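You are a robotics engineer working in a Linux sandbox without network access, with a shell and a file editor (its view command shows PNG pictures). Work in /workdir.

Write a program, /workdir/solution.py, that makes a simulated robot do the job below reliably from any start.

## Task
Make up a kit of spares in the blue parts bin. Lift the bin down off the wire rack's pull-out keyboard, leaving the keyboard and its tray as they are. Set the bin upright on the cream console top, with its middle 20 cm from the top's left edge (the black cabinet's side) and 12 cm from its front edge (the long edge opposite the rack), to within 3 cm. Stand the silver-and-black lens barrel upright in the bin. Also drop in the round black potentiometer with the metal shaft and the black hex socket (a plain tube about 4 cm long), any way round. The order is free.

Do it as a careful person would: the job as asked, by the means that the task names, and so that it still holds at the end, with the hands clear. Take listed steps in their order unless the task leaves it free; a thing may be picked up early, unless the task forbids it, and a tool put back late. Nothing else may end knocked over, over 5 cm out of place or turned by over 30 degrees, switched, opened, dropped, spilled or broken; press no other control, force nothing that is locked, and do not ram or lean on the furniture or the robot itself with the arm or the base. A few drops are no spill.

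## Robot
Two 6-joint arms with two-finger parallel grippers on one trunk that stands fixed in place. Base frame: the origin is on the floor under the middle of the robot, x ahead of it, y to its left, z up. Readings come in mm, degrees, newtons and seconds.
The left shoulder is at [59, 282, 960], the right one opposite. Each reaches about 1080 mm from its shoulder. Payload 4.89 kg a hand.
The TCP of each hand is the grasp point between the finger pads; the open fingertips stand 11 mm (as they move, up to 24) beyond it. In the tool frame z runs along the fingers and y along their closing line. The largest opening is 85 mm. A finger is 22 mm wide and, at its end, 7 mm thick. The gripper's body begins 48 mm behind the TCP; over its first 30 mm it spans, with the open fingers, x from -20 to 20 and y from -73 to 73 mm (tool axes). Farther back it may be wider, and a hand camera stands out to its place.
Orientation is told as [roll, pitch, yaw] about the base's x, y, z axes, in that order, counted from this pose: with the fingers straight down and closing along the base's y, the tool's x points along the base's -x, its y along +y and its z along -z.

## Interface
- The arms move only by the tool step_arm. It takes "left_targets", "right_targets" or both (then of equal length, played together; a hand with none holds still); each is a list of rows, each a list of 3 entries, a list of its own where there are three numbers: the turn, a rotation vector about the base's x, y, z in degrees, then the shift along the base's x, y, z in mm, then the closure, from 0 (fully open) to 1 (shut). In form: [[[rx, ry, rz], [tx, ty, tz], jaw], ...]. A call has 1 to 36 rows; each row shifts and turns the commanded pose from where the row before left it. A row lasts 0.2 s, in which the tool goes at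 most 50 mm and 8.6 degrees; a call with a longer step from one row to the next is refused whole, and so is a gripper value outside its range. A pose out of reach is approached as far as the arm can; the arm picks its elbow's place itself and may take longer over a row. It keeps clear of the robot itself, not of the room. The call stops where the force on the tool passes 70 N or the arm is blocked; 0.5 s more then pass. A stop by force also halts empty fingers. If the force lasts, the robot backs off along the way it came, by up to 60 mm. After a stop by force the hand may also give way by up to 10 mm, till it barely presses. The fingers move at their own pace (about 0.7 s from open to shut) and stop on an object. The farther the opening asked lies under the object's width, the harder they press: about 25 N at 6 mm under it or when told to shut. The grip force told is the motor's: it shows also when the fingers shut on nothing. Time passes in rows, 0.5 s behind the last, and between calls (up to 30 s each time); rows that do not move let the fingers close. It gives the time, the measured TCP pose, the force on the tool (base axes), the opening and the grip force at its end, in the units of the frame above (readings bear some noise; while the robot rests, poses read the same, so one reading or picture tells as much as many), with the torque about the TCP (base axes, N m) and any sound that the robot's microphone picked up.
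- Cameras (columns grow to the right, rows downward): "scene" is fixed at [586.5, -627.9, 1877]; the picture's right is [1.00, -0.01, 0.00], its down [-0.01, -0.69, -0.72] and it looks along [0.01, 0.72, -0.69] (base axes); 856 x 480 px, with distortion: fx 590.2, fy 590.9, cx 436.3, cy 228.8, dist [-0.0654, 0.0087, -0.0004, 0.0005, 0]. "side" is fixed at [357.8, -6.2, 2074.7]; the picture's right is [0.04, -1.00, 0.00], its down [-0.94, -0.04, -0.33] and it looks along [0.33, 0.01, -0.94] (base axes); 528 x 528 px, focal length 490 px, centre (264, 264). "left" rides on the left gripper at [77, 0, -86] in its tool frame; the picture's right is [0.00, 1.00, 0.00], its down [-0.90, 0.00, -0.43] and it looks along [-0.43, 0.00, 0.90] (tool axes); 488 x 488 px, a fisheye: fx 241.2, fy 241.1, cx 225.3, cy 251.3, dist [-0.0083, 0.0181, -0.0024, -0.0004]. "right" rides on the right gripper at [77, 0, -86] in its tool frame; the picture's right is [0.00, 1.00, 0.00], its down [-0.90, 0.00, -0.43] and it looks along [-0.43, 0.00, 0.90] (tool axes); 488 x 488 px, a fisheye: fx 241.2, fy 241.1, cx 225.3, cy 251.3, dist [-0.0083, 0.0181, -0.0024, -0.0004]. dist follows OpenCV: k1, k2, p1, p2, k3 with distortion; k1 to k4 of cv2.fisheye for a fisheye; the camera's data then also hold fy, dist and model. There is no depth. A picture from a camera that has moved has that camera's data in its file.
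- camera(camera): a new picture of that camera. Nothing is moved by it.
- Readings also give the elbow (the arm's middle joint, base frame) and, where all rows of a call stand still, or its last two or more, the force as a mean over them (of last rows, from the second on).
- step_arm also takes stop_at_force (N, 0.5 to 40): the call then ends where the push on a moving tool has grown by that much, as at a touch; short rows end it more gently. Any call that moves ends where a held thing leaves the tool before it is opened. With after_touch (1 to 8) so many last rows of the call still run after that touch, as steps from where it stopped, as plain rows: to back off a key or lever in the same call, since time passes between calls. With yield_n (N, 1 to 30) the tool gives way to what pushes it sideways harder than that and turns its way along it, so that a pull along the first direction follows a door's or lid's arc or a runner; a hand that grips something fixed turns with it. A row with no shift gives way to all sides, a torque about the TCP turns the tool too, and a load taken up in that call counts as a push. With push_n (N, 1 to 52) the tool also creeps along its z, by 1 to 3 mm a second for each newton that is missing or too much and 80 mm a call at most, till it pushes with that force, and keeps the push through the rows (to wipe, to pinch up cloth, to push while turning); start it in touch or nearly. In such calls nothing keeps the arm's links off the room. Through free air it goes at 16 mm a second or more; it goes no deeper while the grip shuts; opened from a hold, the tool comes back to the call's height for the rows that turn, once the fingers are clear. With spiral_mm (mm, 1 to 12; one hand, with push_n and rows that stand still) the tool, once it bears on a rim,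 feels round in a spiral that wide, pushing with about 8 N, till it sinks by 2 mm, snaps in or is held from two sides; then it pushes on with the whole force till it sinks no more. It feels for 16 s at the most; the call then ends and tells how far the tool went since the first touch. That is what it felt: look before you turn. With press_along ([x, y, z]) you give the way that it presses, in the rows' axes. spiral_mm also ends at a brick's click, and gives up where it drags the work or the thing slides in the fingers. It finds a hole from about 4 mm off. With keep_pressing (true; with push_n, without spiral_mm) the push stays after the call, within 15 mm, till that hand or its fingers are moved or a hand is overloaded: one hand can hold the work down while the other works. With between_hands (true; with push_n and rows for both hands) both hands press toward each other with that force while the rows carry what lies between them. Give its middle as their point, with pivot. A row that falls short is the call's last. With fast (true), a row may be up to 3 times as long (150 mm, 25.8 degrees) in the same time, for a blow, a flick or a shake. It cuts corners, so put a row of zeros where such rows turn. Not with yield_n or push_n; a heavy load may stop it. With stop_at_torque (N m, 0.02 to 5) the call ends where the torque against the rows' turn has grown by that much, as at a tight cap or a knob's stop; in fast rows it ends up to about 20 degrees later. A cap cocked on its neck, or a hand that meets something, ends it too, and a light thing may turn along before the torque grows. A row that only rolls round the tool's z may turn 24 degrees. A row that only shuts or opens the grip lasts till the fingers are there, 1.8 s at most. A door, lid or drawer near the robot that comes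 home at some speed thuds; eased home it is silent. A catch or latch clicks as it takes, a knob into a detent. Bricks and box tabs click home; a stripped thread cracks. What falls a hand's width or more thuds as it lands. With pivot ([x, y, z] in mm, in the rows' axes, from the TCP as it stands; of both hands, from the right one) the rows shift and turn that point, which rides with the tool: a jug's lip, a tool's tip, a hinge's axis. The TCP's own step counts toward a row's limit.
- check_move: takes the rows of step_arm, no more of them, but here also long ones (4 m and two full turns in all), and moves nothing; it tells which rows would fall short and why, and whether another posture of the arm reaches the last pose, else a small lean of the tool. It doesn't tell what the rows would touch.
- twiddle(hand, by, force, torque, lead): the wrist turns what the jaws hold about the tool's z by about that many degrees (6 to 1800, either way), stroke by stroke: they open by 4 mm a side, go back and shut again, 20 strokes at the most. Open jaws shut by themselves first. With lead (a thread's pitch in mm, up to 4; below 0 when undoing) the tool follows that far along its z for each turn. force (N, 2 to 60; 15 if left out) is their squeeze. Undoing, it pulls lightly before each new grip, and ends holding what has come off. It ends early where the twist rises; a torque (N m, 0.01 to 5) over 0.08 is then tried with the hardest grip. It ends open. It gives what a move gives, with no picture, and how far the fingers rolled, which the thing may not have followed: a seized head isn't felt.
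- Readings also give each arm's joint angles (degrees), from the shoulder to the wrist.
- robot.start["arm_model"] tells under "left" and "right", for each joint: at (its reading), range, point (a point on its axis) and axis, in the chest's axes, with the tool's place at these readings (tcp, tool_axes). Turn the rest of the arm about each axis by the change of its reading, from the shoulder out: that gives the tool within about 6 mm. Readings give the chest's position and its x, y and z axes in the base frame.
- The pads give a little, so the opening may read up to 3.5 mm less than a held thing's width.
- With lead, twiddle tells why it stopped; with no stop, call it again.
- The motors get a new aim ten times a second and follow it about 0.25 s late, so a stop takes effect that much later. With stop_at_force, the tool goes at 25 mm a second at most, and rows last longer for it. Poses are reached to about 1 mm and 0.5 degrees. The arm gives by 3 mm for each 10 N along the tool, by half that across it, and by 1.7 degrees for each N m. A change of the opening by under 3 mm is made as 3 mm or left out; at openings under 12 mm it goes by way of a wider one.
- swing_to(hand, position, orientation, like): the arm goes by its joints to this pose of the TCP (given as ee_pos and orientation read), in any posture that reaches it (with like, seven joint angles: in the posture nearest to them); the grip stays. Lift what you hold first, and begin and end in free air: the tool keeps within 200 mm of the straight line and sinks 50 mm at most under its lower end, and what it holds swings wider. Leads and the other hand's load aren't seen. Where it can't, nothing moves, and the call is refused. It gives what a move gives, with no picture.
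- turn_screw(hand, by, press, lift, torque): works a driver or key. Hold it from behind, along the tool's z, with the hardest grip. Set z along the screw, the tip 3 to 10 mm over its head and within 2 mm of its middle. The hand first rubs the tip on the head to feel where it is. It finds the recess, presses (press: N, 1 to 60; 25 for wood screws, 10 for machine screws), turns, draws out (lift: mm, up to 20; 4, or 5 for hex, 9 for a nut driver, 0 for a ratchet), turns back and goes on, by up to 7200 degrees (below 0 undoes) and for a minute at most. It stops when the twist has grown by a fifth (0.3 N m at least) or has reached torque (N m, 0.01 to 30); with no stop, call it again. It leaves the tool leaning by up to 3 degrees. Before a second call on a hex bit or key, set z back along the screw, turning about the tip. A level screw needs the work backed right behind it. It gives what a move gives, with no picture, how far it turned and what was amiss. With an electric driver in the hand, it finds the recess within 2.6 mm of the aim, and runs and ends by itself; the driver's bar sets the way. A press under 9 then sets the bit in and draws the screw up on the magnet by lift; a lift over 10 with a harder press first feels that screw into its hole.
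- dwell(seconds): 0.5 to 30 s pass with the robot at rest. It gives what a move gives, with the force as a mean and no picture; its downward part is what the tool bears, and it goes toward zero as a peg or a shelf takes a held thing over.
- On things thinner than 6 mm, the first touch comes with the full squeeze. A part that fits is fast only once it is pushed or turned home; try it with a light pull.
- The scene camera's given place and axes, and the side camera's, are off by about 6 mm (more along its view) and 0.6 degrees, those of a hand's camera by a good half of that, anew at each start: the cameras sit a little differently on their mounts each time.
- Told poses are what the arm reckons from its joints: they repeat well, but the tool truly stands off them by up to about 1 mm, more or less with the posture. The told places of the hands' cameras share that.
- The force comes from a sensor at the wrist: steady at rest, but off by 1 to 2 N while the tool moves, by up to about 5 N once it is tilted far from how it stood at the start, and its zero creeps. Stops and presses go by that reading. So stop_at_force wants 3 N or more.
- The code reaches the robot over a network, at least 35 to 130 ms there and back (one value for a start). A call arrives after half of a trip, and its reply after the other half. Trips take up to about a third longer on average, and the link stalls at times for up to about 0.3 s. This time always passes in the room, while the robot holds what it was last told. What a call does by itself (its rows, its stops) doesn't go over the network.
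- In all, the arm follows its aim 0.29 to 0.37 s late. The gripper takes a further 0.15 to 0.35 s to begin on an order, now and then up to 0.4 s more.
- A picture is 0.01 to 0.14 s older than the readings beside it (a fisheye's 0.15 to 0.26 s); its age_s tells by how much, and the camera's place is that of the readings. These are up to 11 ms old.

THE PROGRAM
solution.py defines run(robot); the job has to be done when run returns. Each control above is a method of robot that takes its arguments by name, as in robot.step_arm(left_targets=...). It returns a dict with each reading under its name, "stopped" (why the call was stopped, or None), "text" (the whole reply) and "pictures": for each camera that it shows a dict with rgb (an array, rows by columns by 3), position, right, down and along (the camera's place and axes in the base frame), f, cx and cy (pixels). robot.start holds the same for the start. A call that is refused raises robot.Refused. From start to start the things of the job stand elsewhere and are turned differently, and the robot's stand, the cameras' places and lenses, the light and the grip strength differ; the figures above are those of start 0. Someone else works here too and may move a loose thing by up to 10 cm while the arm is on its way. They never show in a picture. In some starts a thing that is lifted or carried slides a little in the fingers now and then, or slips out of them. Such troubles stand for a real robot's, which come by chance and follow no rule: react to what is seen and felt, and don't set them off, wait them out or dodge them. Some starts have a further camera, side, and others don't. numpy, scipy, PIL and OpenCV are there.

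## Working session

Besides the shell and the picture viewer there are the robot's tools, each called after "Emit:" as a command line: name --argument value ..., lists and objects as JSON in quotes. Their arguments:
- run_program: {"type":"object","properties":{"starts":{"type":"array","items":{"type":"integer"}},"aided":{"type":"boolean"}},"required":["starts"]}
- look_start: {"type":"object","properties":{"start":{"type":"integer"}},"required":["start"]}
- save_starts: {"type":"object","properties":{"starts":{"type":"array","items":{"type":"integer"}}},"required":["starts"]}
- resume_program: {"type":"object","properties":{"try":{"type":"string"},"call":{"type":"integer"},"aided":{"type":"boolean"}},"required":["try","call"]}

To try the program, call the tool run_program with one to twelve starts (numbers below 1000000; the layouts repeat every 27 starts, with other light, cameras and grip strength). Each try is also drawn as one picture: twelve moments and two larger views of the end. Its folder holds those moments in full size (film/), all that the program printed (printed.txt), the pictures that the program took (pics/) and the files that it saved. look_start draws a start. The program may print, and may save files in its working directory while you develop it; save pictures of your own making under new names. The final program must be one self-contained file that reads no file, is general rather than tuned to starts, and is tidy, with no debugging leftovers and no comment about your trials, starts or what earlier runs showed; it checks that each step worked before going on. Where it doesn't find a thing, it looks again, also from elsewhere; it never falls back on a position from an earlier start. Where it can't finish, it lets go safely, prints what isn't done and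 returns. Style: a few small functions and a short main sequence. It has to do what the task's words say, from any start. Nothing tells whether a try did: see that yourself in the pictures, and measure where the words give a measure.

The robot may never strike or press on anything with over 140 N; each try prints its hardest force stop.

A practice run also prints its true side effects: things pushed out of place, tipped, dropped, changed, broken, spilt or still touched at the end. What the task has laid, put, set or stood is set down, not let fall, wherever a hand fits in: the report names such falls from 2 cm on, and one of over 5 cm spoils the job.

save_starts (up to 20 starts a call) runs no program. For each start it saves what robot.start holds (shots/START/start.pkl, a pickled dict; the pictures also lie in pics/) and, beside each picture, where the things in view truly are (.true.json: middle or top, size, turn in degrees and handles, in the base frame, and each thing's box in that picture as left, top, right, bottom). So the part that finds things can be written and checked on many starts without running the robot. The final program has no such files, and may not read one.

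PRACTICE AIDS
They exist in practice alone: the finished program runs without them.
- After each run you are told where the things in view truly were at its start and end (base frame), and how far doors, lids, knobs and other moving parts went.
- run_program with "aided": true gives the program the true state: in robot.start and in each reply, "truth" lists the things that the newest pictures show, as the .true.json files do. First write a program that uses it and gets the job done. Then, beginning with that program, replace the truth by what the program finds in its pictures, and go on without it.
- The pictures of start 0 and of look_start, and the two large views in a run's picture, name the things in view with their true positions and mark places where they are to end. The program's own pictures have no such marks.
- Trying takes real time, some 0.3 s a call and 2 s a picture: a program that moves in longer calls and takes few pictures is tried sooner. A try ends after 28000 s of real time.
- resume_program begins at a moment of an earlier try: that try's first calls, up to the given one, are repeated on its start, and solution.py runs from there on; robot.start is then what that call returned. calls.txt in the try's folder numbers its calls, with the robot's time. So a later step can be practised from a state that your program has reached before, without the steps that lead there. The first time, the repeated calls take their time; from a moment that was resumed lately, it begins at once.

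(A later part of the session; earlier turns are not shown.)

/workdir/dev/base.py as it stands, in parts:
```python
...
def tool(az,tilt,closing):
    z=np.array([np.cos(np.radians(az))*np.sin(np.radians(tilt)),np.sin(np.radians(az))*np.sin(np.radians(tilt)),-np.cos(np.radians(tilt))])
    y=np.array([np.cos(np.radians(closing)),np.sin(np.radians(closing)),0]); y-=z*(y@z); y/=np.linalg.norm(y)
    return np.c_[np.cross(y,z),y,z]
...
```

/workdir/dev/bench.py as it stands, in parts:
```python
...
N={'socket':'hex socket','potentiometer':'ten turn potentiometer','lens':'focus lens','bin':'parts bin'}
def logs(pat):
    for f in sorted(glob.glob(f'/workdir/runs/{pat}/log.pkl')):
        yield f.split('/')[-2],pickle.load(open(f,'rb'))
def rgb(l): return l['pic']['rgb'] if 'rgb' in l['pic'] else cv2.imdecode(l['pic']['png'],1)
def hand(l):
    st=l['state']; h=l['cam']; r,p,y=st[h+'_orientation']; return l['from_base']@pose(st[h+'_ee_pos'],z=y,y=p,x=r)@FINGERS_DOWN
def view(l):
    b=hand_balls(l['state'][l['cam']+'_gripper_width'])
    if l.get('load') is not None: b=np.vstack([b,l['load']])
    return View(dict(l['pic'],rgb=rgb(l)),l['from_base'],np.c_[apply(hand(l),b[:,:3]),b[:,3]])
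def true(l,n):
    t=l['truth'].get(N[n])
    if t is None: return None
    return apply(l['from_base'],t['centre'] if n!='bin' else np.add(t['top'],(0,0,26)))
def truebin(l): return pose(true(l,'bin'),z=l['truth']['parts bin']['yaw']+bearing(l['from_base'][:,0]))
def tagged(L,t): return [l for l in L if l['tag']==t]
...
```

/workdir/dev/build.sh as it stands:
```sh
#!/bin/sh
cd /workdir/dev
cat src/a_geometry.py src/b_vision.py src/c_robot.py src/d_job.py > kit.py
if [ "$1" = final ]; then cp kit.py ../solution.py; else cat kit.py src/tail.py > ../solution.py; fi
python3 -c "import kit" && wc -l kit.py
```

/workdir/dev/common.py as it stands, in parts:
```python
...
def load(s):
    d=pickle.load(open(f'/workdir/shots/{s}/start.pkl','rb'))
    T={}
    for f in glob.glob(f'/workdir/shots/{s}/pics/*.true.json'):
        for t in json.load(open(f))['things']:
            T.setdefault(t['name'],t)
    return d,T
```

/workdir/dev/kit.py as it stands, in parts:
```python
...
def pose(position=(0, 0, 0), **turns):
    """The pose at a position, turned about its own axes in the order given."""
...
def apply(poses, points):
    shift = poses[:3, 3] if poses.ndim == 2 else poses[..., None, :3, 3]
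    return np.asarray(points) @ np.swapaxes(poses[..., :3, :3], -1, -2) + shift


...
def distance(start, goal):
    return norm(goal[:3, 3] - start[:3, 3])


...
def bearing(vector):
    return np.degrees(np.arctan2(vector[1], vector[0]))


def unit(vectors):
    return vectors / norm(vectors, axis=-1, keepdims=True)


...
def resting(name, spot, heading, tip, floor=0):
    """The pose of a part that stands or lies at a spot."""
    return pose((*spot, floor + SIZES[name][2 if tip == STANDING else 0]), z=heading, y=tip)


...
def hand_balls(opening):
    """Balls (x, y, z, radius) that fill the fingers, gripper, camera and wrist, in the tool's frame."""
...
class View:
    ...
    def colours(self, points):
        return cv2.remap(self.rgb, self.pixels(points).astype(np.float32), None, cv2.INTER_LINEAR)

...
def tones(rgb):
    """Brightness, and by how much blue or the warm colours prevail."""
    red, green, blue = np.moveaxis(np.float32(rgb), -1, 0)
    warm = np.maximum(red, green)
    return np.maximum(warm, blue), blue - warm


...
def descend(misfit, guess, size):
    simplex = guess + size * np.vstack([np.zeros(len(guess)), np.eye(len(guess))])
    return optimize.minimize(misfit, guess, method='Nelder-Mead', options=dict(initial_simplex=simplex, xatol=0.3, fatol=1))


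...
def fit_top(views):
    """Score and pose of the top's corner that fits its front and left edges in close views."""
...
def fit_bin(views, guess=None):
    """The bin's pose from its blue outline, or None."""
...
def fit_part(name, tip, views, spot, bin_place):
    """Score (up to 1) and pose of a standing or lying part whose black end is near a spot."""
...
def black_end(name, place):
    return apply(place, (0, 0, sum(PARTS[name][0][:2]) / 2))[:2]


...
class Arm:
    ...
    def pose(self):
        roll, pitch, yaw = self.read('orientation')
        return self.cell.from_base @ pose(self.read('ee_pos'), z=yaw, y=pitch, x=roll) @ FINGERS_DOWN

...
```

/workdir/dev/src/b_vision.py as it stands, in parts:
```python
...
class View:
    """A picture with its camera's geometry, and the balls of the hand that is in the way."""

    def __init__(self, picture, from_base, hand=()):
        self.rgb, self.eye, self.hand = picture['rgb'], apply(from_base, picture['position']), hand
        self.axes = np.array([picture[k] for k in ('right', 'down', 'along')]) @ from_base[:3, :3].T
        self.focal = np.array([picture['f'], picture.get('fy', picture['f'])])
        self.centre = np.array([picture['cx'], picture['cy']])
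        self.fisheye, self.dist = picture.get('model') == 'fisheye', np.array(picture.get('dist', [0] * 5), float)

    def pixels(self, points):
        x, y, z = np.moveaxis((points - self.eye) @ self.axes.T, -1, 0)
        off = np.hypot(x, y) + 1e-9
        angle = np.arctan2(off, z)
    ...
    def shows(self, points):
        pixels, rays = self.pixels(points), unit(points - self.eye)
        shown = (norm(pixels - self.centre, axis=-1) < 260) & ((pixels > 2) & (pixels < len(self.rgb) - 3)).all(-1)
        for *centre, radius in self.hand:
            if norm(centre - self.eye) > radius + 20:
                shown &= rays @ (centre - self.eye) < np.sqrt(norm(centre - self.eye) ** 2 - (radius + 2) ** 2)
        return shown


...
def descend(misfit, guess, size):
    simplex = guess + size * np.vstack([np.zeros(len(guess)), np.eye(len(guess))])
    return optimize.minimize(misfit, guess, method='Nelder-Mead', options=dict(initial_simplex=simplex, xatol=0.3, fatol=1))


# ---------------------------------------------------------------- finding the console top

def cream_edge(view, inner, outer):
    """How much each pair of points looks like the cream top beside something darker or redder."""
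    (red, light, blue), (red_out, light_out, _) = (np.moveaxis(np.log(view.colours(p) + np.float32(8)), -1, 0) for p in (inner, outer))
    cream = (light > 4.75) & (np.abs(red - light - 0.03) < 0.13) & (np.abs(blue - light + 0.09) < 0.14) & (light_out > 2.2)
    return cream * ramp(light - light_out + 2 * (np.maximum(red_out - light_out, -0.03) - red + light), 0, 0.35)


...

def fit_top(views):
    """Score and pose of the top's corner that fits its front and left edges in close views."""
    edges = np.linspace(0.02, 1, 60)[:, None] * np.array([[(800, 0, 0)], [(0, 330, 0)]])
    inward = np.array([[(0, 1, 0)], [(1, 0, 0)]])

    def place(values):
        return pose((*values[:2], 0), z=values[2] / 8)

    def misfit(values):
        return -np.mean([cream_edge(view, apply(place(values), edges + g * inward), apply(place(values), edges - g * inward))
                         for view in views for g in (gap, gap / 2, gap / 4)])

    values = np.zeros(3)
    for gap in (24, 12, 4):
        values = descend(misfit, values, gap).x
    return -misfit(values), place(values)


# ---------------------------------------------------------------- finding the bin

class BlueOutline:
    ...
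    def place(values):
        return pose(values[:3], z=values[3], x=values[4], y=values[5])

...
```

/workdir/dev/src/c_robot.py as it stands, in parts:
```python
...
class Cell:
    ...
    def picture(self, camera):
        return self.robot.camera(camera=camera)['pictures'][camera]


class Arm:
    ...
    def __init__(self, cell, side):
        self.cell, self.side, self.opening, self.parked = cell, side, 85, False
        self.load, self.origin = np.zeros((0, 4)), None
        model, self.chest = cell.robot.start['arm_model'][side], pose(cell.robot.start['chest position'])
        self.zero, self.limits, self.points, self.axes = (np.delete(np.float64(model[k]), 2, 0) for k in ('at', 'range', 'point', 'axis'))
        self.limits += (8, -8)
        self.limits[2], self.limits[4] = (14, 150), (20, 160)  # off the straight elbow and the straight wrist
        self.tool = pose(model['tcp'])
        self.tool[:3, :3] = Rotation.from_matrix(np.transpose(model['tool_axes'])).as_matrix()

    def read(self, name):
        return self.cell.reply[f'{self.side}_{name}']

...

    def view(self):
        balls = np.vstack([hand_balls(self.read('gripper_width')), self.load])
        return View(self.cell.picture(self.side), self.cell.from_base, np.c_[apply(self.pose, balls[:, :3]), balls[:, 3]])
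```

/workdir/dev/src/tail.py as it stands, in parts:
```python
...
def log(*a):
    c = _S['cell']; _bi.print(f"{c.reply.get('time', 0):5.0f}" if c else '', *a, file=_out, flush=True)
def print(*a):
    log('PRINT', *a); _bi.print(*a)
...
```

View /workdir/v/m0.jpg

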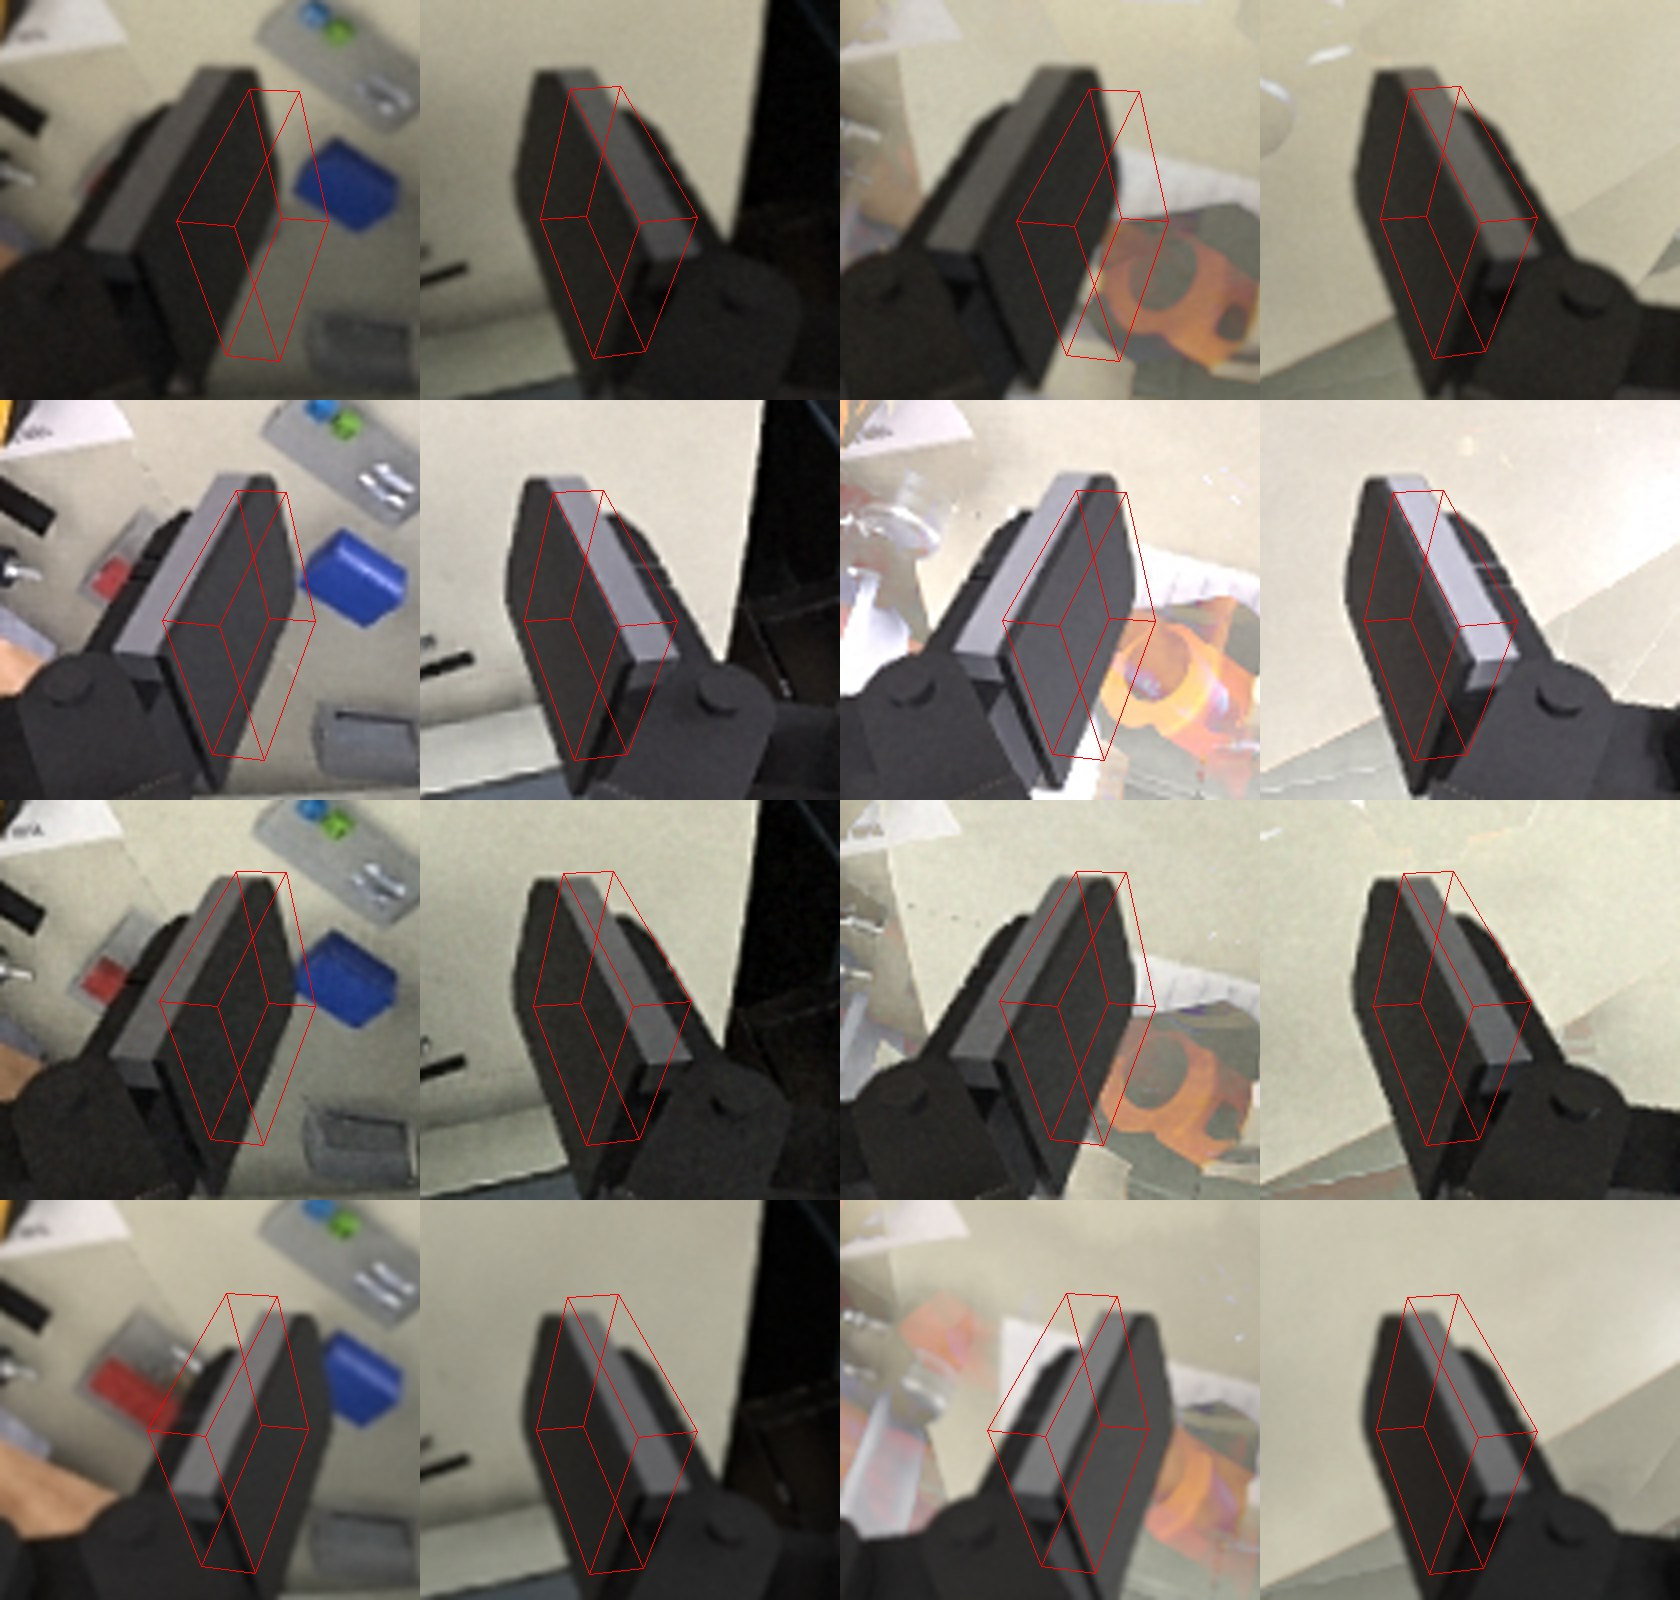

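```bash
cd /workdir/dev; cat > t_cal.py <<'E'
from bench import *
def camera_error(views, hands, tip=11, inner=42.5, outer=49.5, half=11):
    lines = [((half, inner+1, tip), (half, outer-1, tip), (0.7, 0, 0.7)), ((half-2, inner, tip), (-half+2, inner, tip), (0, -1, 0)),
             ((-half, inner, tip-2), (-half, inner, -8), (0, -1, 0)), ((half, outer, tip-1), (half, outer, tip-6), (0, 1, 0))]
    lines = np.vstack([lines, np.multiply(lines, (1, -1, 1))])
    edges, out = np.linspace(lines[:, 0], lines[:, 1], 8), lines[:, 2]
    def light(points): return np.log(np.max([tones(v.colours(apply(h, points)))[0] for v, h in zip(views, hands)], axis=0) + 20)
    def misfit(e): return -np.mean([np.clip(light(edges - e + g * out) - light(edges - e - g * out), -.6, .6) for g in (gap, gap / 2)])
    e = np.zeros(3)
    for gap in (6, 3, 1): e = descend(lambda x: misfit(x / 4), 4 * e, 3 * gap).x / 4
    return e, -misfit(e)
def truth_error(L):
    """camera shift in the tool frame that best explains the seen socket and pot"""
    A=[];b=[]
    for l in [l for l in L if l['cam']=='right' and l['tag'] in('survey1','survey2')]:
        v=view(l); H=hand(l)
        for n in('socket','potentiometer'):
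            t=true(l,n)
            if t is None or norm(t-v.eye)>300: continue
            P=resting(n,t[:2],l['truth'][N[n]]['yaw']+bearing(l['from_base'][:,0])+(180 if n!='socket' else 0),90)
            s,f=fit_part(n,90,[v],black_end(n,P),None)
            if s>.4 and distance(f,P)<16:
                d=(P-f)[:3,3]; r=unit(t-v.eye); Q=np.eye(3)-np.outer(r,r); A.append(Q@H[:3,:3]); b.append(Q@d)
    A=np.vstack(A); b=np.concatenate(b); e=np.linalg.lstsq(np.vstack([A,.05*np.eye(3)]),np.r_[b,0,0,0],rcond=None)[0]
    return A,b,e
if __name__=='__main__':
  E=[]
  for n,L in logs('00[78]_*'):
    g=[l for l in tagged(L,'survey1') if l['cam']=='right']; V=[view(l) for l in g]; H=[hand(l) for l in g]
    e,s=camera_error(V[:7],H[:7]); e2,s2=camera_error([V[0],V[2]],[H[0],H[2]]); e1,s1=camera_error(V[:1],H[:1]); A,b,t=truth_error(L); E.append(e)
    r=(b-A@e).reshape(-1,3)
    print(n[9:],'all',e,round(s,2),'two',e2-e,'one',e1-e,'truth',t,'rms',np.sqrt((b**2).mean()*3).round(1),'->',np.sqrt((r**2).mean()*3).round(1),r.mean(0))
    if n.endswith('43'): print([ (l['state']['time'],l['truth']['parts bin']['yaw'],l['truth']['parts bin']['top']) for l in L if 575<l['state'].get('time',0)<635 and 'parts bin' in [t['name'] for t in l['now']]])
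  print(np.mean(E,0),np.std(E,0))
E
python3 t_cal.py
```

```text
31 all [-5.5 -2.5  6.4] 0.36 two [ 0.4  0.5 -1. ] one [ 0.4  0.4 -1.1] truth [-5.5 -1.2  0.2] rms 5.5 -> 2.5 [-1.   0.3  1. ]
40 all [0.6 1.3 5.1] 0.38 two [ 0.1  0.6 -0.2] one [ 0.2  0.6 -0.3] truth [-0.4  2.3  0.4] rms 2.3 -> 2.6 [-0.7  1.   1.4]
41 all [ 3.  -0.5  1.5] 0.29 two [-0.8  0.8  0.4] one [-0.8  0.8  0.4] truth [ 2.3  0.1 -2.2] rms 2.6 -> 2.4 [-1.   1.   1.1]
42 all [-1.7 -0.1  7.2] 0.42 two [-0.4  0.5  0.4] one [-0.5  0.5  0.4] truth [-3.6  1.1  4.4] rms 3.6 -> 2.7 [-0.8  1.9  1.5]
43 all [-3.8  4.7  1.4] 0.41 two [-0.6  0.8 -0. ] one [-0.6  0.8  0.1] truth [-4.8  4.9 -2.6] rms 6.5 -> 2.5 [-0.4  1.4  1.4]
[(575.7, -45.0, [541.0, 44.0, 924.0]), (578.9, -45.0, [541.0, 44.0, 924.0]), (581.7, -45.0, [541.0, 44.0, 924.0]), (585.2, -45.0, [541.0, 44.0, 924.0]), (587.2, -45.0, [541.0, 44.0, 924.0]), (622.1, -45.0, [541.0, 44.0, 924.0]), (629.3, -45.0, [481.0, 68.0, 924.0]), (632.0, -45.0, [481.0, 68.0, 924.0])]
44 all [-1.8  3.1 -1.2] 0.41 two [ 0.5 -0.1 -1.1] one [ 0.4 -0.2 -1.2] truth [-1.4  2.5 -5.8] rms 4.2 -> 2.3 [0.5 0.4 1. ]
45 all [-5.   1.9  5.4] 0.32 two [ 0.2  0.5 -0.2] one [ 0.1  0.6 -0.3] truth [-5.9  2.   1.7] rms 5.8 -> 2.3 [-0.3  1.3  1.4]
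46 all [-3.5  1.7  2.1] 0.42 two [ 0.3  0.2 -1.2] one [ 0.3  0.2 -1.6] truth [-2.2  1.  -4.3] rms 3.5 -> 3.4 [1.2 0.  1.3]
47 all [ 1.6  2.9 -1.3] 0.49 two [-0.6  0.3  0.5] one [-0.6  0.2  0.5] truth [-0.5  3.8 -3. ] rms 3.5 -> 2.5 [-0.8  1.9  1.3]
48 all [ 7.1 -1.  -6.3] 0.45 two [ 0.4  0.3 -1.1] one [ 0.3  0.3 -1. ] truth [  7.2  -1.3 -11.1] rms 5.8 -> 1.8 [-1.   0.4  0.8]
49 all [2.2 1.2 2.6] 0.4 two [-0.3 -0.5  0.3] one [-0.4 -0.6  0.2] truth [1.1 1.3 0.7] rms 1.9 -> 1.7 [0.1 1.2 1. ]
50 all [ 1.  -0.2  2.7] 0.45 two [-0.3  0.3  0.4] one [-0.4  0.1  0.2] truth [-1.4  0.8 -1.2] rms 1.8 -> 3.4 [-0.4  2.5  2. ]
51 all [3.3 0.4 0.4] 0.47 two [-0.6  0.7  0.1] one [-0.5  0.7  0. ] truth [ 3.3 -0.4 -3.3] rms 3.5 -> 2.5 [0.4 0.8 0.9]
52 all [2.9 0.8 8.9] 0.4 two [ 0.3  0.3 -0.9] one [ 0.3  0.4 -1. ] truth [ 4.4 -0.4  3.1] rms 4.9 -> 3.0 [ 0.7 -0.3  0.6]
[0.  1.  2.5] [3.5 1.8 3.8]
```

```bash
cd /workdir/dev; cat > t_cal2.py <<'E'
from t_cal import *
from multiprocessing import Pool
OPT=[(11,42.5),(9.5,42.5),(8,42.5),(9.5,43.3),(8,43.3)]
def one(a):
    n,L=a; g=[l for l in tagged(L,'survey1') if l['cam']=='right'][:7]; g2=[l for l in tagged(L,'survey2') if l['cam']=='right'][:7]; out=[]
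    for tip,inner in OPT:
        H=[hand(l) for l in g]; V=[view(l) for l in g]; e,s=camera_error([V[0],V[2]],[H[0],H[2]],tip,inner,inner+7)
        V2=[view(l) for l in g2]
        for v,l in zip(V+V2,g+g2): v.eye=v.eye+hand(l)[:3,:3]@e
        l=g[-1]; r=[*e]
        for k in('socket','potentiometer'):
            t=true(l,k); P=resting(k,t[:2],l['truth'][N[k]]['yaw']+bearing(l['from_base'][:,0])+(180 if k!='socket' else 0),90)
            s,f=fit_part(k,90,V,black_end(k,P),None); r+=[10*s,*(f-P)[:2,3]]
        t=l['truth']['console top']; C=l['from_base']@pose(t['top'],z=t['yaw'])@pose((-300,-170,0))
        s,f=fit_top([V[0],V[2],V[4]]); r+=[10*s,*(f-C)[:2,3]]
        B=truebin(g2[-1]); f=fit_bin(V2); r+=list((f-B)[:3,3]) if B[2,3]<100 and f is not None else [np.nan]*3
        out.append(r)
    return out
if __name__=='__main__':
    cv2.setNumThreads(1)
    with Pool(2) as P: R=np.array(list(P.imap(one,logs('008_*'))))
    print('e(3) | soc s x y | pot s x y | top s x y | bin xyz')
    for i,o in enumerate(OPT): print(o,np.nanmean(R[:,i],0),'\n      sd',np.nanstd(R[:,i],0))
E
export OMP_NUM_THREADS=1 OPENBLAS_NUM_THREADS=1; python3 t_cal2.py
```

```text
e(3) | soc s x y | pot s x y | top s x y | bin xyz
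(11, 42.5) [ 0.3  1.6  1.8  3.2 -0.4 -2.1  4.1  0.4 -3.7  5.2  1.7  0.7 -0.6  0.4 -3.3] 
      sd [3.4 1.6 4.1 0.6 0.7 0.8 0.6 0.9 1.1 0.6 2.  1.4 0.6 0.6 0.7]
(9.5, 42.5) [ 0.3  1.6  0.3  3.9 -0.2 -1.6  4.5  0.6 -2.8  5.4  0.1  0.3 -0.8  0.1 -1.9] 
      sd [3.4 1.6 4.  0.6 0.8 0.6 0.6 0.8 1.1 0.6 2.  1.4 0.6 0.7 0.7]
(8, 42.5) [ 0.3  1.6 -1.2  4.4  0.3 -1.2  4.7  0.8 -1.9  5.5 -1.5 -0.3 -1.  -0.2 -0.4] 
      sd [3.5 1.6 4.  0.5 0.9 0.8 0.6 0.9 1.  0.6 2.  1.4 0.6 0.8 0.6]
(9.5, 43.3) [ 1.5  1.6 -1.5  4.4  0.6 -2.5  4.7  1.1 -3.1  5.5 -1.6 -1.5 -1.3 -1.2 -0.6] 
      sd [3.5 1.7 4.1 0.5 0.9 0.7 0.6 0.8 1.1 0.6 2.1 1.3 0.6 1.1 0.6]
(8, 43.3) [ 1.1  1.7 -1.7  4.4  1.1 -2.   4.5  1.4 -2.5  5.4 -1.8 -1.1 -1.3 -1.6  0.9] 
      sd [2.9 1.6 3.3 1.1 1.1 0.7 1.  0.9 1.5 0.8 5.2 2.8 0.6 1.1 0.6]
```

```bash
cd /workdir/dev; python3 - <<'E'
p='src/b_vision.py'; s=open(p).read()
s=s.replace('''    """A picture with its camera's geometry, and the balls of the hand that is in the way."""

    def __init__(self, picture, from_base, hand=()):
        self.rgb, self.eye, self.hand = picture['rgb'], apply(from_base, picture['position']), hand
''','''    """A picture with its camera's geometry; for a hand camera also the tool's pose and the balls in the way."""

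    def __init__(self, picture, from_base, tool=None, balls=()):
        self.rgb, self.eye, self.tool, self.balls = picture['rgb'], apply(from_base, picture['position']), tool, balls
''').replace('''        for *centre, radius in self.hand:
            if norm(centre - self.eye) > radius + 20:
                shown &= rays @ (centre - self.eye) < np.sqrt(norm(centre - self.eye) ** 2 - (radius + 2) ** 2)
''','''        for centre, radius in zip(apply(self.tool, self.balls[:, :3]) - self.eye, self.balls[:, 3]):
            if norm(centre) > radius + 20:
                shown &= rays @ centre < np.sqrt(centre @ centre - (radius + 1) ** 2)
''')
a=s.index('# ---------------------------------------------------------------- finding the console top')
s=s[:a]+'''def fit_edges(contrast, edges, across, place, gaps):
    """Score and pose, near the origin, at which pairs of points across edges have the most contrast."""
    def misfit(values):
        return -np.mean([contrast(*(apply(place(values), edges + side * across) for side in (g, -g))) for g in (gap, gap / 2, gap / 4)])

    values = np.zeros(3)
    for gap in gaps:
        values = descend(misfit, values, gap).x
    return -misfit(values), place(values)


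def mount_error(view):
    """How far a hand camera sits off its told place, in the tool's frame, from where it sees the open fingertips."""
    def contrast(*sides):
        outer, inner = (tones(view.colours(apply(view.tool, side)))[0] + 20 for side in sides)
        return np.clip(np.log(outer / inner), -0.6, 0.6)

    lines = [[(11, 43.5, 8), (11, 48.5, 8), (0.7, 0, 0.7)], [(9, 42.5, 8), (-9, 42.5, 8), (0, -1, 0)],
             [(-11, 42.5, 6), (-11, 42.5, -8), (0, -1, 0)], [(11, 49.5, 7), (11, 49.5, 2), (0, 1, 0)]]
    first, last, outward = np.vstack([lines, np.multiply(lines, (1, -1, 1))]).transpose(1, 0, 2)
    score, fingers = fit_edges(contrast, np.linspace(first, last, 8), outward, pose, (8, 4, 1.5))
    return -fingers[:3, 3] * (score > 0.15)


'''+s[a:]
a=s.index('def fit_top('); b=s.index('# ---------------------------------------------------------------- finding the bin')
s=s[:a]+'''def fit_top(view):
    """Score and pose of the top's corner that fits its front and left edges in a close view."""
    edges = np.linspace(0.02, 1, 60)[:, None] * np.array([[(700, 0, 0)], [(0, 330, 0)]])
    return fit_edges(lambda inner, outer: cream_edge(view, inner, outer), edges, np.array([[(0, 1, 0)], [(1, 0, 0)]]),
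                     lambda values: pose((*values[:2], 0), z=values[2] / 8), (24, 12, 4))


'''+s[b:]
s=s.replace("xatol=0.3","xatol=0.2")
open(p,'w').write(s)
p='src/c_robot.py'; s=open(p).read()
a=s.index('    def view(self):')
s=s[:a]+'''    def view(self):
        balls = np.vstack([hand_balls(self.read('gripper_width')), self.load])
        view = View(self.cell.picture(self.side), self.cell.from_base, self.pose, balls)
        if self.mount_error is None:
            self.mount_error = mount_error(view)
        view.eye += view.tool[:3, :3] @ self.mount_error
        return view

'''
s=s.replace("self.load, self.origin = np.zeros((0, 4)), None","self.load, self.origin, self.mount_error = np.zeros((0, 4)), None, None")
open(p,'w').write(s)
s=open('bench.py').read()
s=s.replace("        yield f.split('/')[-2],pickle.load(open(f,'rb'))","""        L=pickle.load(open(f,'rb')); cal={}
        for l in L:
            if l['cam']=='right' and l['tag'] in('survey1','survey') and 'right' not in cal and hand(l)[2,3]<300: cal['right']=mount_error(view(l))
            if l['cam']=='left' and l['tag']=='console' and 'left' not in cal and norm(l['from_base']-np.eye(4))>1: cal['left']=mount_error(view(l))
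        for l in L: l['cal']=cal.get(l['cam'],np.zeros(3))
        yield f.split('/')[-2],L""")
s=s.replace("    return View(dict(l['pic'],rgb=rgb(l)),l['from_base'],np.c_[apply(hand(l),b[:,:3]),b[:,3]])","    v=View(dict(l['pic'],rgb=rgb(l)),l['from_base'],hand(l),b); v.eye+=v.tool[:3,:3]@l.get('cal',np.zeros(3)); return v")
open('bench.py','w').write(s)
E
./build.sh; export OMP_NUM_THREADS=1 OPENBLAS_NUM_THREADS=1; python3 - <<'E'
from bench import *
for n,L in logs('00[78]*'):
    l=tagged(L,'survey1')[0]; t=l['truth']['console top']; C=l['from_base']@pose(t['top'],z=t['yaw'])@pose((-300,-170,0)); s,f=fit_top(view(l))
    print(n[9:],l['cal'],round(s,2),(f-C)[:2,3],round(bearing(f[:,0])-bearing(C[:,0]),2),end=' | ')
E
echo; NV=7 timeout 550 python3 b_parts.py '008_*' survey1,survey4
```

```text
860 kit.py
31 [-5.2 -2.1  2.3] 0.72 [-0.7 -2.1] 0.29 | 40 [0.8 1.9 1.7] 0.7 [-1.3 -1.7] 0.14 | 41 [ 2.1  0.3 -0.9] 0.59 [-2.7  0.9] -0.21 | 42 [-2.1  0.3  4.7] 0.65 [-2.5 -2.9] 0.08 | 43 [-4.3  5.4 -1.6] 0.79 [-0.8 -0.3] -0.53 | 44 [-1.5  3.  -5.3] 0.59 [-0.7 -0.3] -0.26 | 45 [-4.9  2.3  2. ] 0.6 [-2.2 -1.5] -0.17 | 46 [-3.3  1.8 -2.4] 0.69 [-1.1 -2.3] 0.25 | 47 [ 1.1  3.1 -4. ] 0.8 [ 0.9 -1.1] -0.09 | 48 [  7.6  -0.7 -10.4] 0.61 [-0.6 -0.3] -0.3 | 49 [ 1.9  0.6 -0.3] 0.63 [-1.8 -0.9] 0.16 | 50 [ 0.4 -0.1  0.2] 0.73 [-0.2 -1.7] 0.11 | 51 [ 2.8  1.1 -2.6] 0.72 [-2.3  2.7] -0.34 | 52 [3.3 1.2 4.8] 0.59 [-4.6  1.7] -0.16 | 
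41 s1     soc  0.35 e1/-0 F0.01@527,124    pot  0.42 e2/3 F0.01@soc         len  0.21 e2 F0.00@637,99        7v 26sp 6s
41 s4     socB 0.60 e1/-3 F0.16@pot        potB 0.52 e1/-0 F0.20@268,68     len  0.25 e2 F0.09@soc           7v 32sp 7s
42 s1     soc  0.41 e1/1 F0.42@-4,398      pot  0.44 e3/2 F0.32@pot         len  0.42 e1 F0.03@-17,445       7v 39sp 8s
42 s4     socB 0.58 e2/1 F0.21@pot         potB 0.52 e2/0 F0.29@-18,217     len  0.55 e1 F0.00@-32,106       7v 36sp 8s
43 s1     soc  0.45 e3/1 F0.01@291,-0      pot  0.40 e3/2 F0.17@447,305     len  0.48 e1 F0.00@63,-113       7v 40sp 8s
43 s4     soc  0.43 e2/1 F0.25@len         pot  MISS F0.17@pot              len  0.47 e1 F0.32@124,165       7v 41sp 9s
44 s1     soc  0.43 e1/1 F0.00@461,319     pot  0.49 e2/3 F0.11@404,390     len  0.38 e1 F0.01@385,314       7v 29sp 6s
44 s4     soc  0.47 e1/1 F0.40@131,180     pot  0.43 e2/2 F0.43@133,177     len  MISS F0.00@260,174          7v 28sp 6s
45 s1     soc  0.42 e1/1 F0.00@377,-108    pot  0.34 e3/5 F0.10@542,-31     len  0.21 e1 F0.00@145,-107      7v 30sp 6s
45 s4     socB 0.64 e2/-1 F0.03@296,156    pot  0.36 e3/5 F0.12@soc         len  0.30 e2 F0.10@soc           7v 28sp 6s
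46 s1     soc  0.44 e1/1 F0.03@532,124     pot  0.41 e1/6 F0.11@463,296     len  0.21 e1 F0.00@637,104       7v 30sp 6s
46 s4     socB 0.72 e0/2 F0.29@293,171     pot  0.42 e1/6 F0.22@132,179     len  0.14 e1 F0.30@126,163       7v 37sp 8s
47 s1     soc  0.54 e2/-0 F0.12@457,311    pot  0.52 e3/2 F0.12@698,400     len  0.34 e2 F0.19@227,453       7v 36sp 7s
47 s4     socB 0.62 e3/-1 F0.31@pot        potB 0.56 e3/3 F0.23@333,343     len  0.48 e2 F0.00@346,95        7v 35sp 8s
48 s1     soc  0.42 e1/1 F0.00@441,284     pot  0.49 e3/3 F0.29@pot         len  0.58 e2 F0.00@591,62        7v 31sp 6s
48 s4     soc  0.45 e2/1 F0.00@655,129     pot  0.49 e3/1 F0.06@soc         len  0.55 e2 F0.00@606,96        7v 29sp 6s
49 s1     soc  0.51 e1/-0 F0.02@292,391    pot  0.54 e2/2 F0.14@455,294     len  0.30 e2 F0.00@590,85        7v 32sp 7s
49 s4     socB 0.63 e2/1 F0.33@115,91      potB 0.55 e2/3 F0.29@115,84      len  MISS F0.13@soc              7v 32sp 7s
50 s1     soc  0.47 e2/2 F0.04@len         pot  0.52 e4/1 F0.06@soc         len  0.35 e1 F0.00@266,485       7v 37sp 7s
50 s4     socB 0.58 e3/-1 F0.22@296,171    potB 0.51 e3/-2 F0.15@454,298    len  0.51 e1 F0.11@763,222       7v 38sp 8s
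51 s1     soc  0.48 e1/-1 F0.01@533,118    pot  0.53 e1/5 F0.05@soc         len  0.44 e2 F0.00@639,97        7v 29sp 6s
51 s4     socB 0.71 e0/-0 F0.25@294,79     potB 0.60 e1/0 F0.15@soc         len  0.16 e2 F0.07@len           7v 33sp 7s
52 s1     soc  0.39 e1/1 F0.33@-5,418      pot  0.49 e1/-0 F0.35@-12,381    len  0.18 e2 F0.00@-226,355      7v 33sp 7s
52 s4     socB 0.72 e1/-2 F0.34@-5,397     potB 0.60 e1/0 F0.35@-12,378     len  0.20 e2 F0.00@-25,100       7v 31sp 7s
```

```bash
cd /workdir/dev; ls -la . src; wc -l src/*; cat build.sh; cat src/a_geometry.py
```

```text
.:
total 172
drwxr-xr-x 3 agent agent  4096 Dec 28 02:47 .
drwxr-xr-x 8 agent agent  4096 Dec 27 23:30 ..
-rw-r--r-- 1 agent agent 11045 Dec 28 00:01 aided1.py
-rw-r--r-- 1 agent agent   644 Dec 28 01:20 b_bin.py
-rw-r--r-- 1 agent agent  2024 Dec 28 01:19 b_parts.py
-rw-r--r-- 1 agent agent  1759 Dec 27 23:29 base.py
-rw-r--r-- 1 agent agent  1748 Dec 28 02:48 bench.py
-rwxr-xr-x 1 agent agent   242 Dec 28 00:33 build.sh
-rw-r--r-- 1 agent agent  2014 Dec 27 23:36 cam.py
-rw-r--r-- 1 agent agent   291 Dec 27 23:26 common.py
-rw-r--r-- 1 agent agent   604 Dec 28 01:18 crops.py
-rw-r--r-- 1 agent agent   359 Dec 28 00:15 data.py
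-rw-r--r-- 1 agent agent  1503 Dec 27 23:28 kin.py
-rw-r--r-- 1 agent agent 41845 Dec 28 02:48 kit.py
-rw-r--r-- 1 agent agent   960 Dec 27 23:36 meas.py
-rw-r--r-- 1 agent agent  3620 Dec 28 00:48 mock.py
-rw-r--r-- 1 agent agent  8392 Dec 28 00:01 motion.py
-rw-r--r-- 1 agent agent  5513 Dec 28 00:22 parts.py
-rw-r--r-- 1 agent agent  1429 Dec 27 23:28 reach.py
drwxr-xr-x 2 agent agent  4096 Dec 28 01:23 src
-rw-r--r-- 1 agent agent  1383 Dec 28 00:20 t_bin.py
-rw-r--r-- 1 agent agent  2449 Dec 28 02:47 t_cal.py
-rw-r--r-- 1 agent agent  1359 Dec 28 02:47 t_cal2.py
-rw-r--r-- 1 agent agent   404 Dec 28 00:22 t_maps.py
-rw-r--r-- 1 agent agent  1888 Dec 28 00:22 t_parts.py
-rw-r--r-- 1 agent agent   742 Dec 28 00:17 t_top.py
-rw-r--r-- 1 agent agent  6295 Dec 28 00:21 vis.py

src:
total 64
drwxr-xr-x 2 agent agent  4096 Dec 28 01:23 .
drwxr-xr-x 3 agent agent  4096 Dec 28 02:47 ..
-rw-r--r-- 1 agent agent  6576 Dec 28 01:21 a_geometry.py
-rw-r--r-- 1 agent agent 15070 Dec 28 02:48 b_vision.py
-rw-r--r-- 1 agent agent  8718 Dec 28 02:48 c_robot.py
-rw-r--r-- 1 agent agent 11481 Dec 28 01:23 d_job.py
-rw-r--r-- 1 agent agent  4932 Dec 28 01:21 tail.py
  168 src/a_geometry.py
  274 src/b_vision.py
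  172 src/c_robot.py
  246 src/d_job.py
   79 src/tail.py
  939 total
#!/bin/sh
cd /workdir/dev
cat src/a_geometry.py src/b_vision.py src/c_robot.py src/d_job.py > kit.py
if [ "$1" = final ]; then cp kit.py ../solution.py; else cat kit.py src/tail.py > ../solution.py; fi
python3 -c "import kit" && wc -l kit.py
"""Makes up a kit of spares in the blue parts bin.

Lengths are in mm and angles in degrees. Poses are 4x4 matrices in the console's frame: the origin is the top's
front left corner, x runs along the front edge, y toward the rack and z up.
"""
from collections import Counter, namedtuple
from contextlib import suppress
from itertools import product

import cv2
import numpy as np
from numpy.linalg import inv, norm
from scipy import ndimage, optimize
from scipy.spatial.transform import Rotation

TOP_SIZE, TOP_HEIGHT = (930, 490), 920
BIN_GOAL = np.array([200, 120, 30])
BIN_FLOOR = 4
TALLEST_CLUTTER, VOXEL = 100, 5
ROUNDS = 20

# Boxes (low corner, high corner) that the arms keep off.
TRAY = np.array([(148, 240, 258), (692, 500, 293)])
KEYBOARD = np.array([(190, 298, 293), (660, 470, 318)])
FURNITURE = np.array([
    TRAY, KEYBOARD,
    [(0, 0, -920), (930, 900, -20)],  # console
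    [(0, 485, 0), (930, 1000, 1200)],  # rack
    [(745, 128, 0), (930, 490, 210)],  # wooden box
    [(925, -150, -920), (1500, 500, 1500)],  # pillar
    [(-1000, 500, -920), (0, 1000, 1200)]])  # cabinet

# Half sizes and corner radius of each thing, about its middle.
SIZES = {'bin': (99.5, 74, 30, 10), 'socket': (7.5, 7.5, 20, 7.5),
         'potentiometer': (11.5, 11.5, 22, 11.5), 'lens': (18.5, 18.5, 23, 18.5)}

# How each part looks: cylinders (from, to, radius, finish) along its z.
BLACK, METAL, MIRROR = (255, 0, 255), (0, 255, 255), (0, 0, 255)
PARTS = {'socket': [(-20, 20, 7.5, BLACK)],
         'potentiometer': [(-22, 1, 11.5, BLACK), (1, 8, 4.5, METAL), (8, 22, 3, METAL)],
         'lens': [(-23, -3, 15.5, BLACK), (-3, 21, 18.5, MIRROR), (21, 23, 17.5, METAL)]}
STANDING, LYING = 0, 90
SPOTS_IN_BIN = {'socket': (55, 32), 'potentiometer': (50, -30), 'lens': (-40, 0)}

# Where a hand camera is held to see the top or the keyboard: its place, and the hand's heading and lean.
LOOKOUTS = [((170, 30, 300), 75, 8), ((50, 130, 220), 20, 20), ((290, 20, 220), 85, 15), ((400, 110, 210), 110, 15),
            ((480, 0, 220), 90, 15), ((560, 90, 210), 90, 18), ((670, 60, 220), 100, 18)]
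OTHER_LOOKOUTS = [((x, y, 200), 80, lean) for x, (y, lean) in product((150, 330, 620), ((-70, 25), (120, 30)))]
KEYBOARD_LOOKOUTS = [((350, 190, 490), 70, 42), ((270, 230, 490), 45, 44), ((480, 190, 490), 105, 42)]

Hold = namedtuple('Hold', 'cost pose opening widths')


class Trouble(Exception):
    """A step that can't go on as planned."""


# ---------------------------------------------------------------- geometry

def pose(position=(0, 0, 0), **turns):
    """The pose at a position, turned about its own axes in the order given."""
    matrix = np.eye(4)
    matrix[:3, 3] = position
    if turns:
        matrix[:3, :3] = Rotation.from_euler(''.join(turns).upper(), list(turns.values()), degrees=True).as_matrix()
    return matrix


FINGERS_DOWN, BACK, HOVER = pose(y=180), pose((0, 0, -75)), pose((0, 0, 80))


def hand_pose(position, heading, lean=0, roll=0):
    """Fingers down and leaning toward the heading, with the camera behind them."""
    return pose(position, z=heading, y=-lean, x=roll) @ FINGERS_DOWN


def apply(poses, points):
    shift = poses[:3, 3] if poses.ndim == 2 else poses[..., None, :3, 3]
    return np.asarray(points) @ np.swapaxes(poses[..., :3, :3], -1, -2) + shift


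def difference(start, goal):
    return Rotation.from_matrix(goal[:3, :3] @ start[:3, :3].T).as_rotvec(degrees=True), goal[:3, 3] - start[:3, 3]


def distance(start, goal):
    return norm(goal[:3, 3] - start[:3, 3])


def between(start, goal, step):
    """Poses on the straight way to the goal, at most a step apart; a degree counts as 6 mm."""
    turn, shift = difference(start, goal)
    shares = np.linspace(0, 1, int(max(norm(shift), 6 * norm(turn)) / step) + 2)[1:, None]
    poses = np.tile(start, (len(shares), 1, 1))
    poses[:, :3, :3] = Rotation.from_rotvec(shares * turn, degrees=True).as_matrix() @ start[:3, :3]
    poses[:, :3, 3] += shares * shift
    return poses


def bearing(vector):
    return np.degrees(np.arctan2(vector[1], vector[0]))


def unit(vectors):
    return vectors / norm(vectors, axis=-1, keepdims=True)


def ramp(values, zero, one):
    return np.clip((values - zero) / (one - zero), 0, 1)


def grid(xs, ys):
    return np.stack(np.broadcast_arrays(xs[None], ys[:, None], 0.0), -1)


def circle(count):
    angles = (np.arange(count) + 0.5) * 2 * np.pi / count
    return np.c_[np.cos(angles), np.sin(angles)]


def box_distance(beyond):
    """Signed distance from a box, given how far a point lies beyond its faces along each axis."""
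    return norm(np.maximum(beyond, 0), axis=-1) + np.minimum(beyond.max(-1), 0)


def outside(name, place, points):
    """How far points lie outside a thing's sides, and beyond its ends."""
    *half, corner = SIZES[name]
    beyond = np.abs(apply(inv(place), points)) - half
    return box_distance(beyond[..., :2] + corner) - corner, beyond[..., 2]


def in_bin(bin_place, point):
    return bin_place is not None and max(outside('bin', bin_place, point)) < 0


def bin_ring(height, inset=0):
    *half, _, corner = SIZES['bin']
    return np.c_[np.sign(circle(16)) * np.subtract(half, corner + inset) + corner * circle(16), np.full(16, height)]


def resting(name, spot, heading, tip, floor=0):
    """The pose of a part that stands or lies at a spot."""
    return pose((*spot, floor + SIZES[name][2 if tip == STANDING else 0]), z=heading, y=tip)


def posture(place):
    return STANDING if place[2, 2] > 0.7 else LYING


def hand_balls(opening):
    """Balls (x, y, z, radius) that fill the fingers, gripper, camera and wrist, in the tool's frame."""
    half = opening / 2
    tip = min(24, np.sqrt(57 ** 2 - (half - 5) ** 2) - 32)
    finger = [(x, half + 3.5, tip - back, 4) for x in (-7, 0, 7) for back in (4, 11, 18)]
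    finger += [(x, half + out, tip - back, r) for x in (-5, 5) for out, back, r in ((7, 28, 7), (8, 38, 8), (15, 50, 13))]
    finger += [(0, half / 2 + 36, tip / 2 - 60, 17), (0, 55, -72, 19)]
    body = [(0, 0, -back, r) for back, r in ((85, 38), (115, 42), (145, 42), (175, 42), (205, 45), (235, 45), (262, 45))]
    body += [(-38, 0, -70, 20), (-38, 0, -100, 20), (55, 0, -108, 12), (84, 0, -97, 20)]
    return np.vstack([finger, np.multiply(finger, (1, -1, 1, 1)), body])


def thing_balls(name, place=np.eye(4)):
    """Balls that fill a thing."""
    *half, radius = SIZES[name]
    centres = product(*(np.linspace(radius - h, h - radius, int((h - radius) / 10 + 1.9)) for h in half))
    return np.insert(apply(place, list(centres)), 3, radius, axis=1)
```

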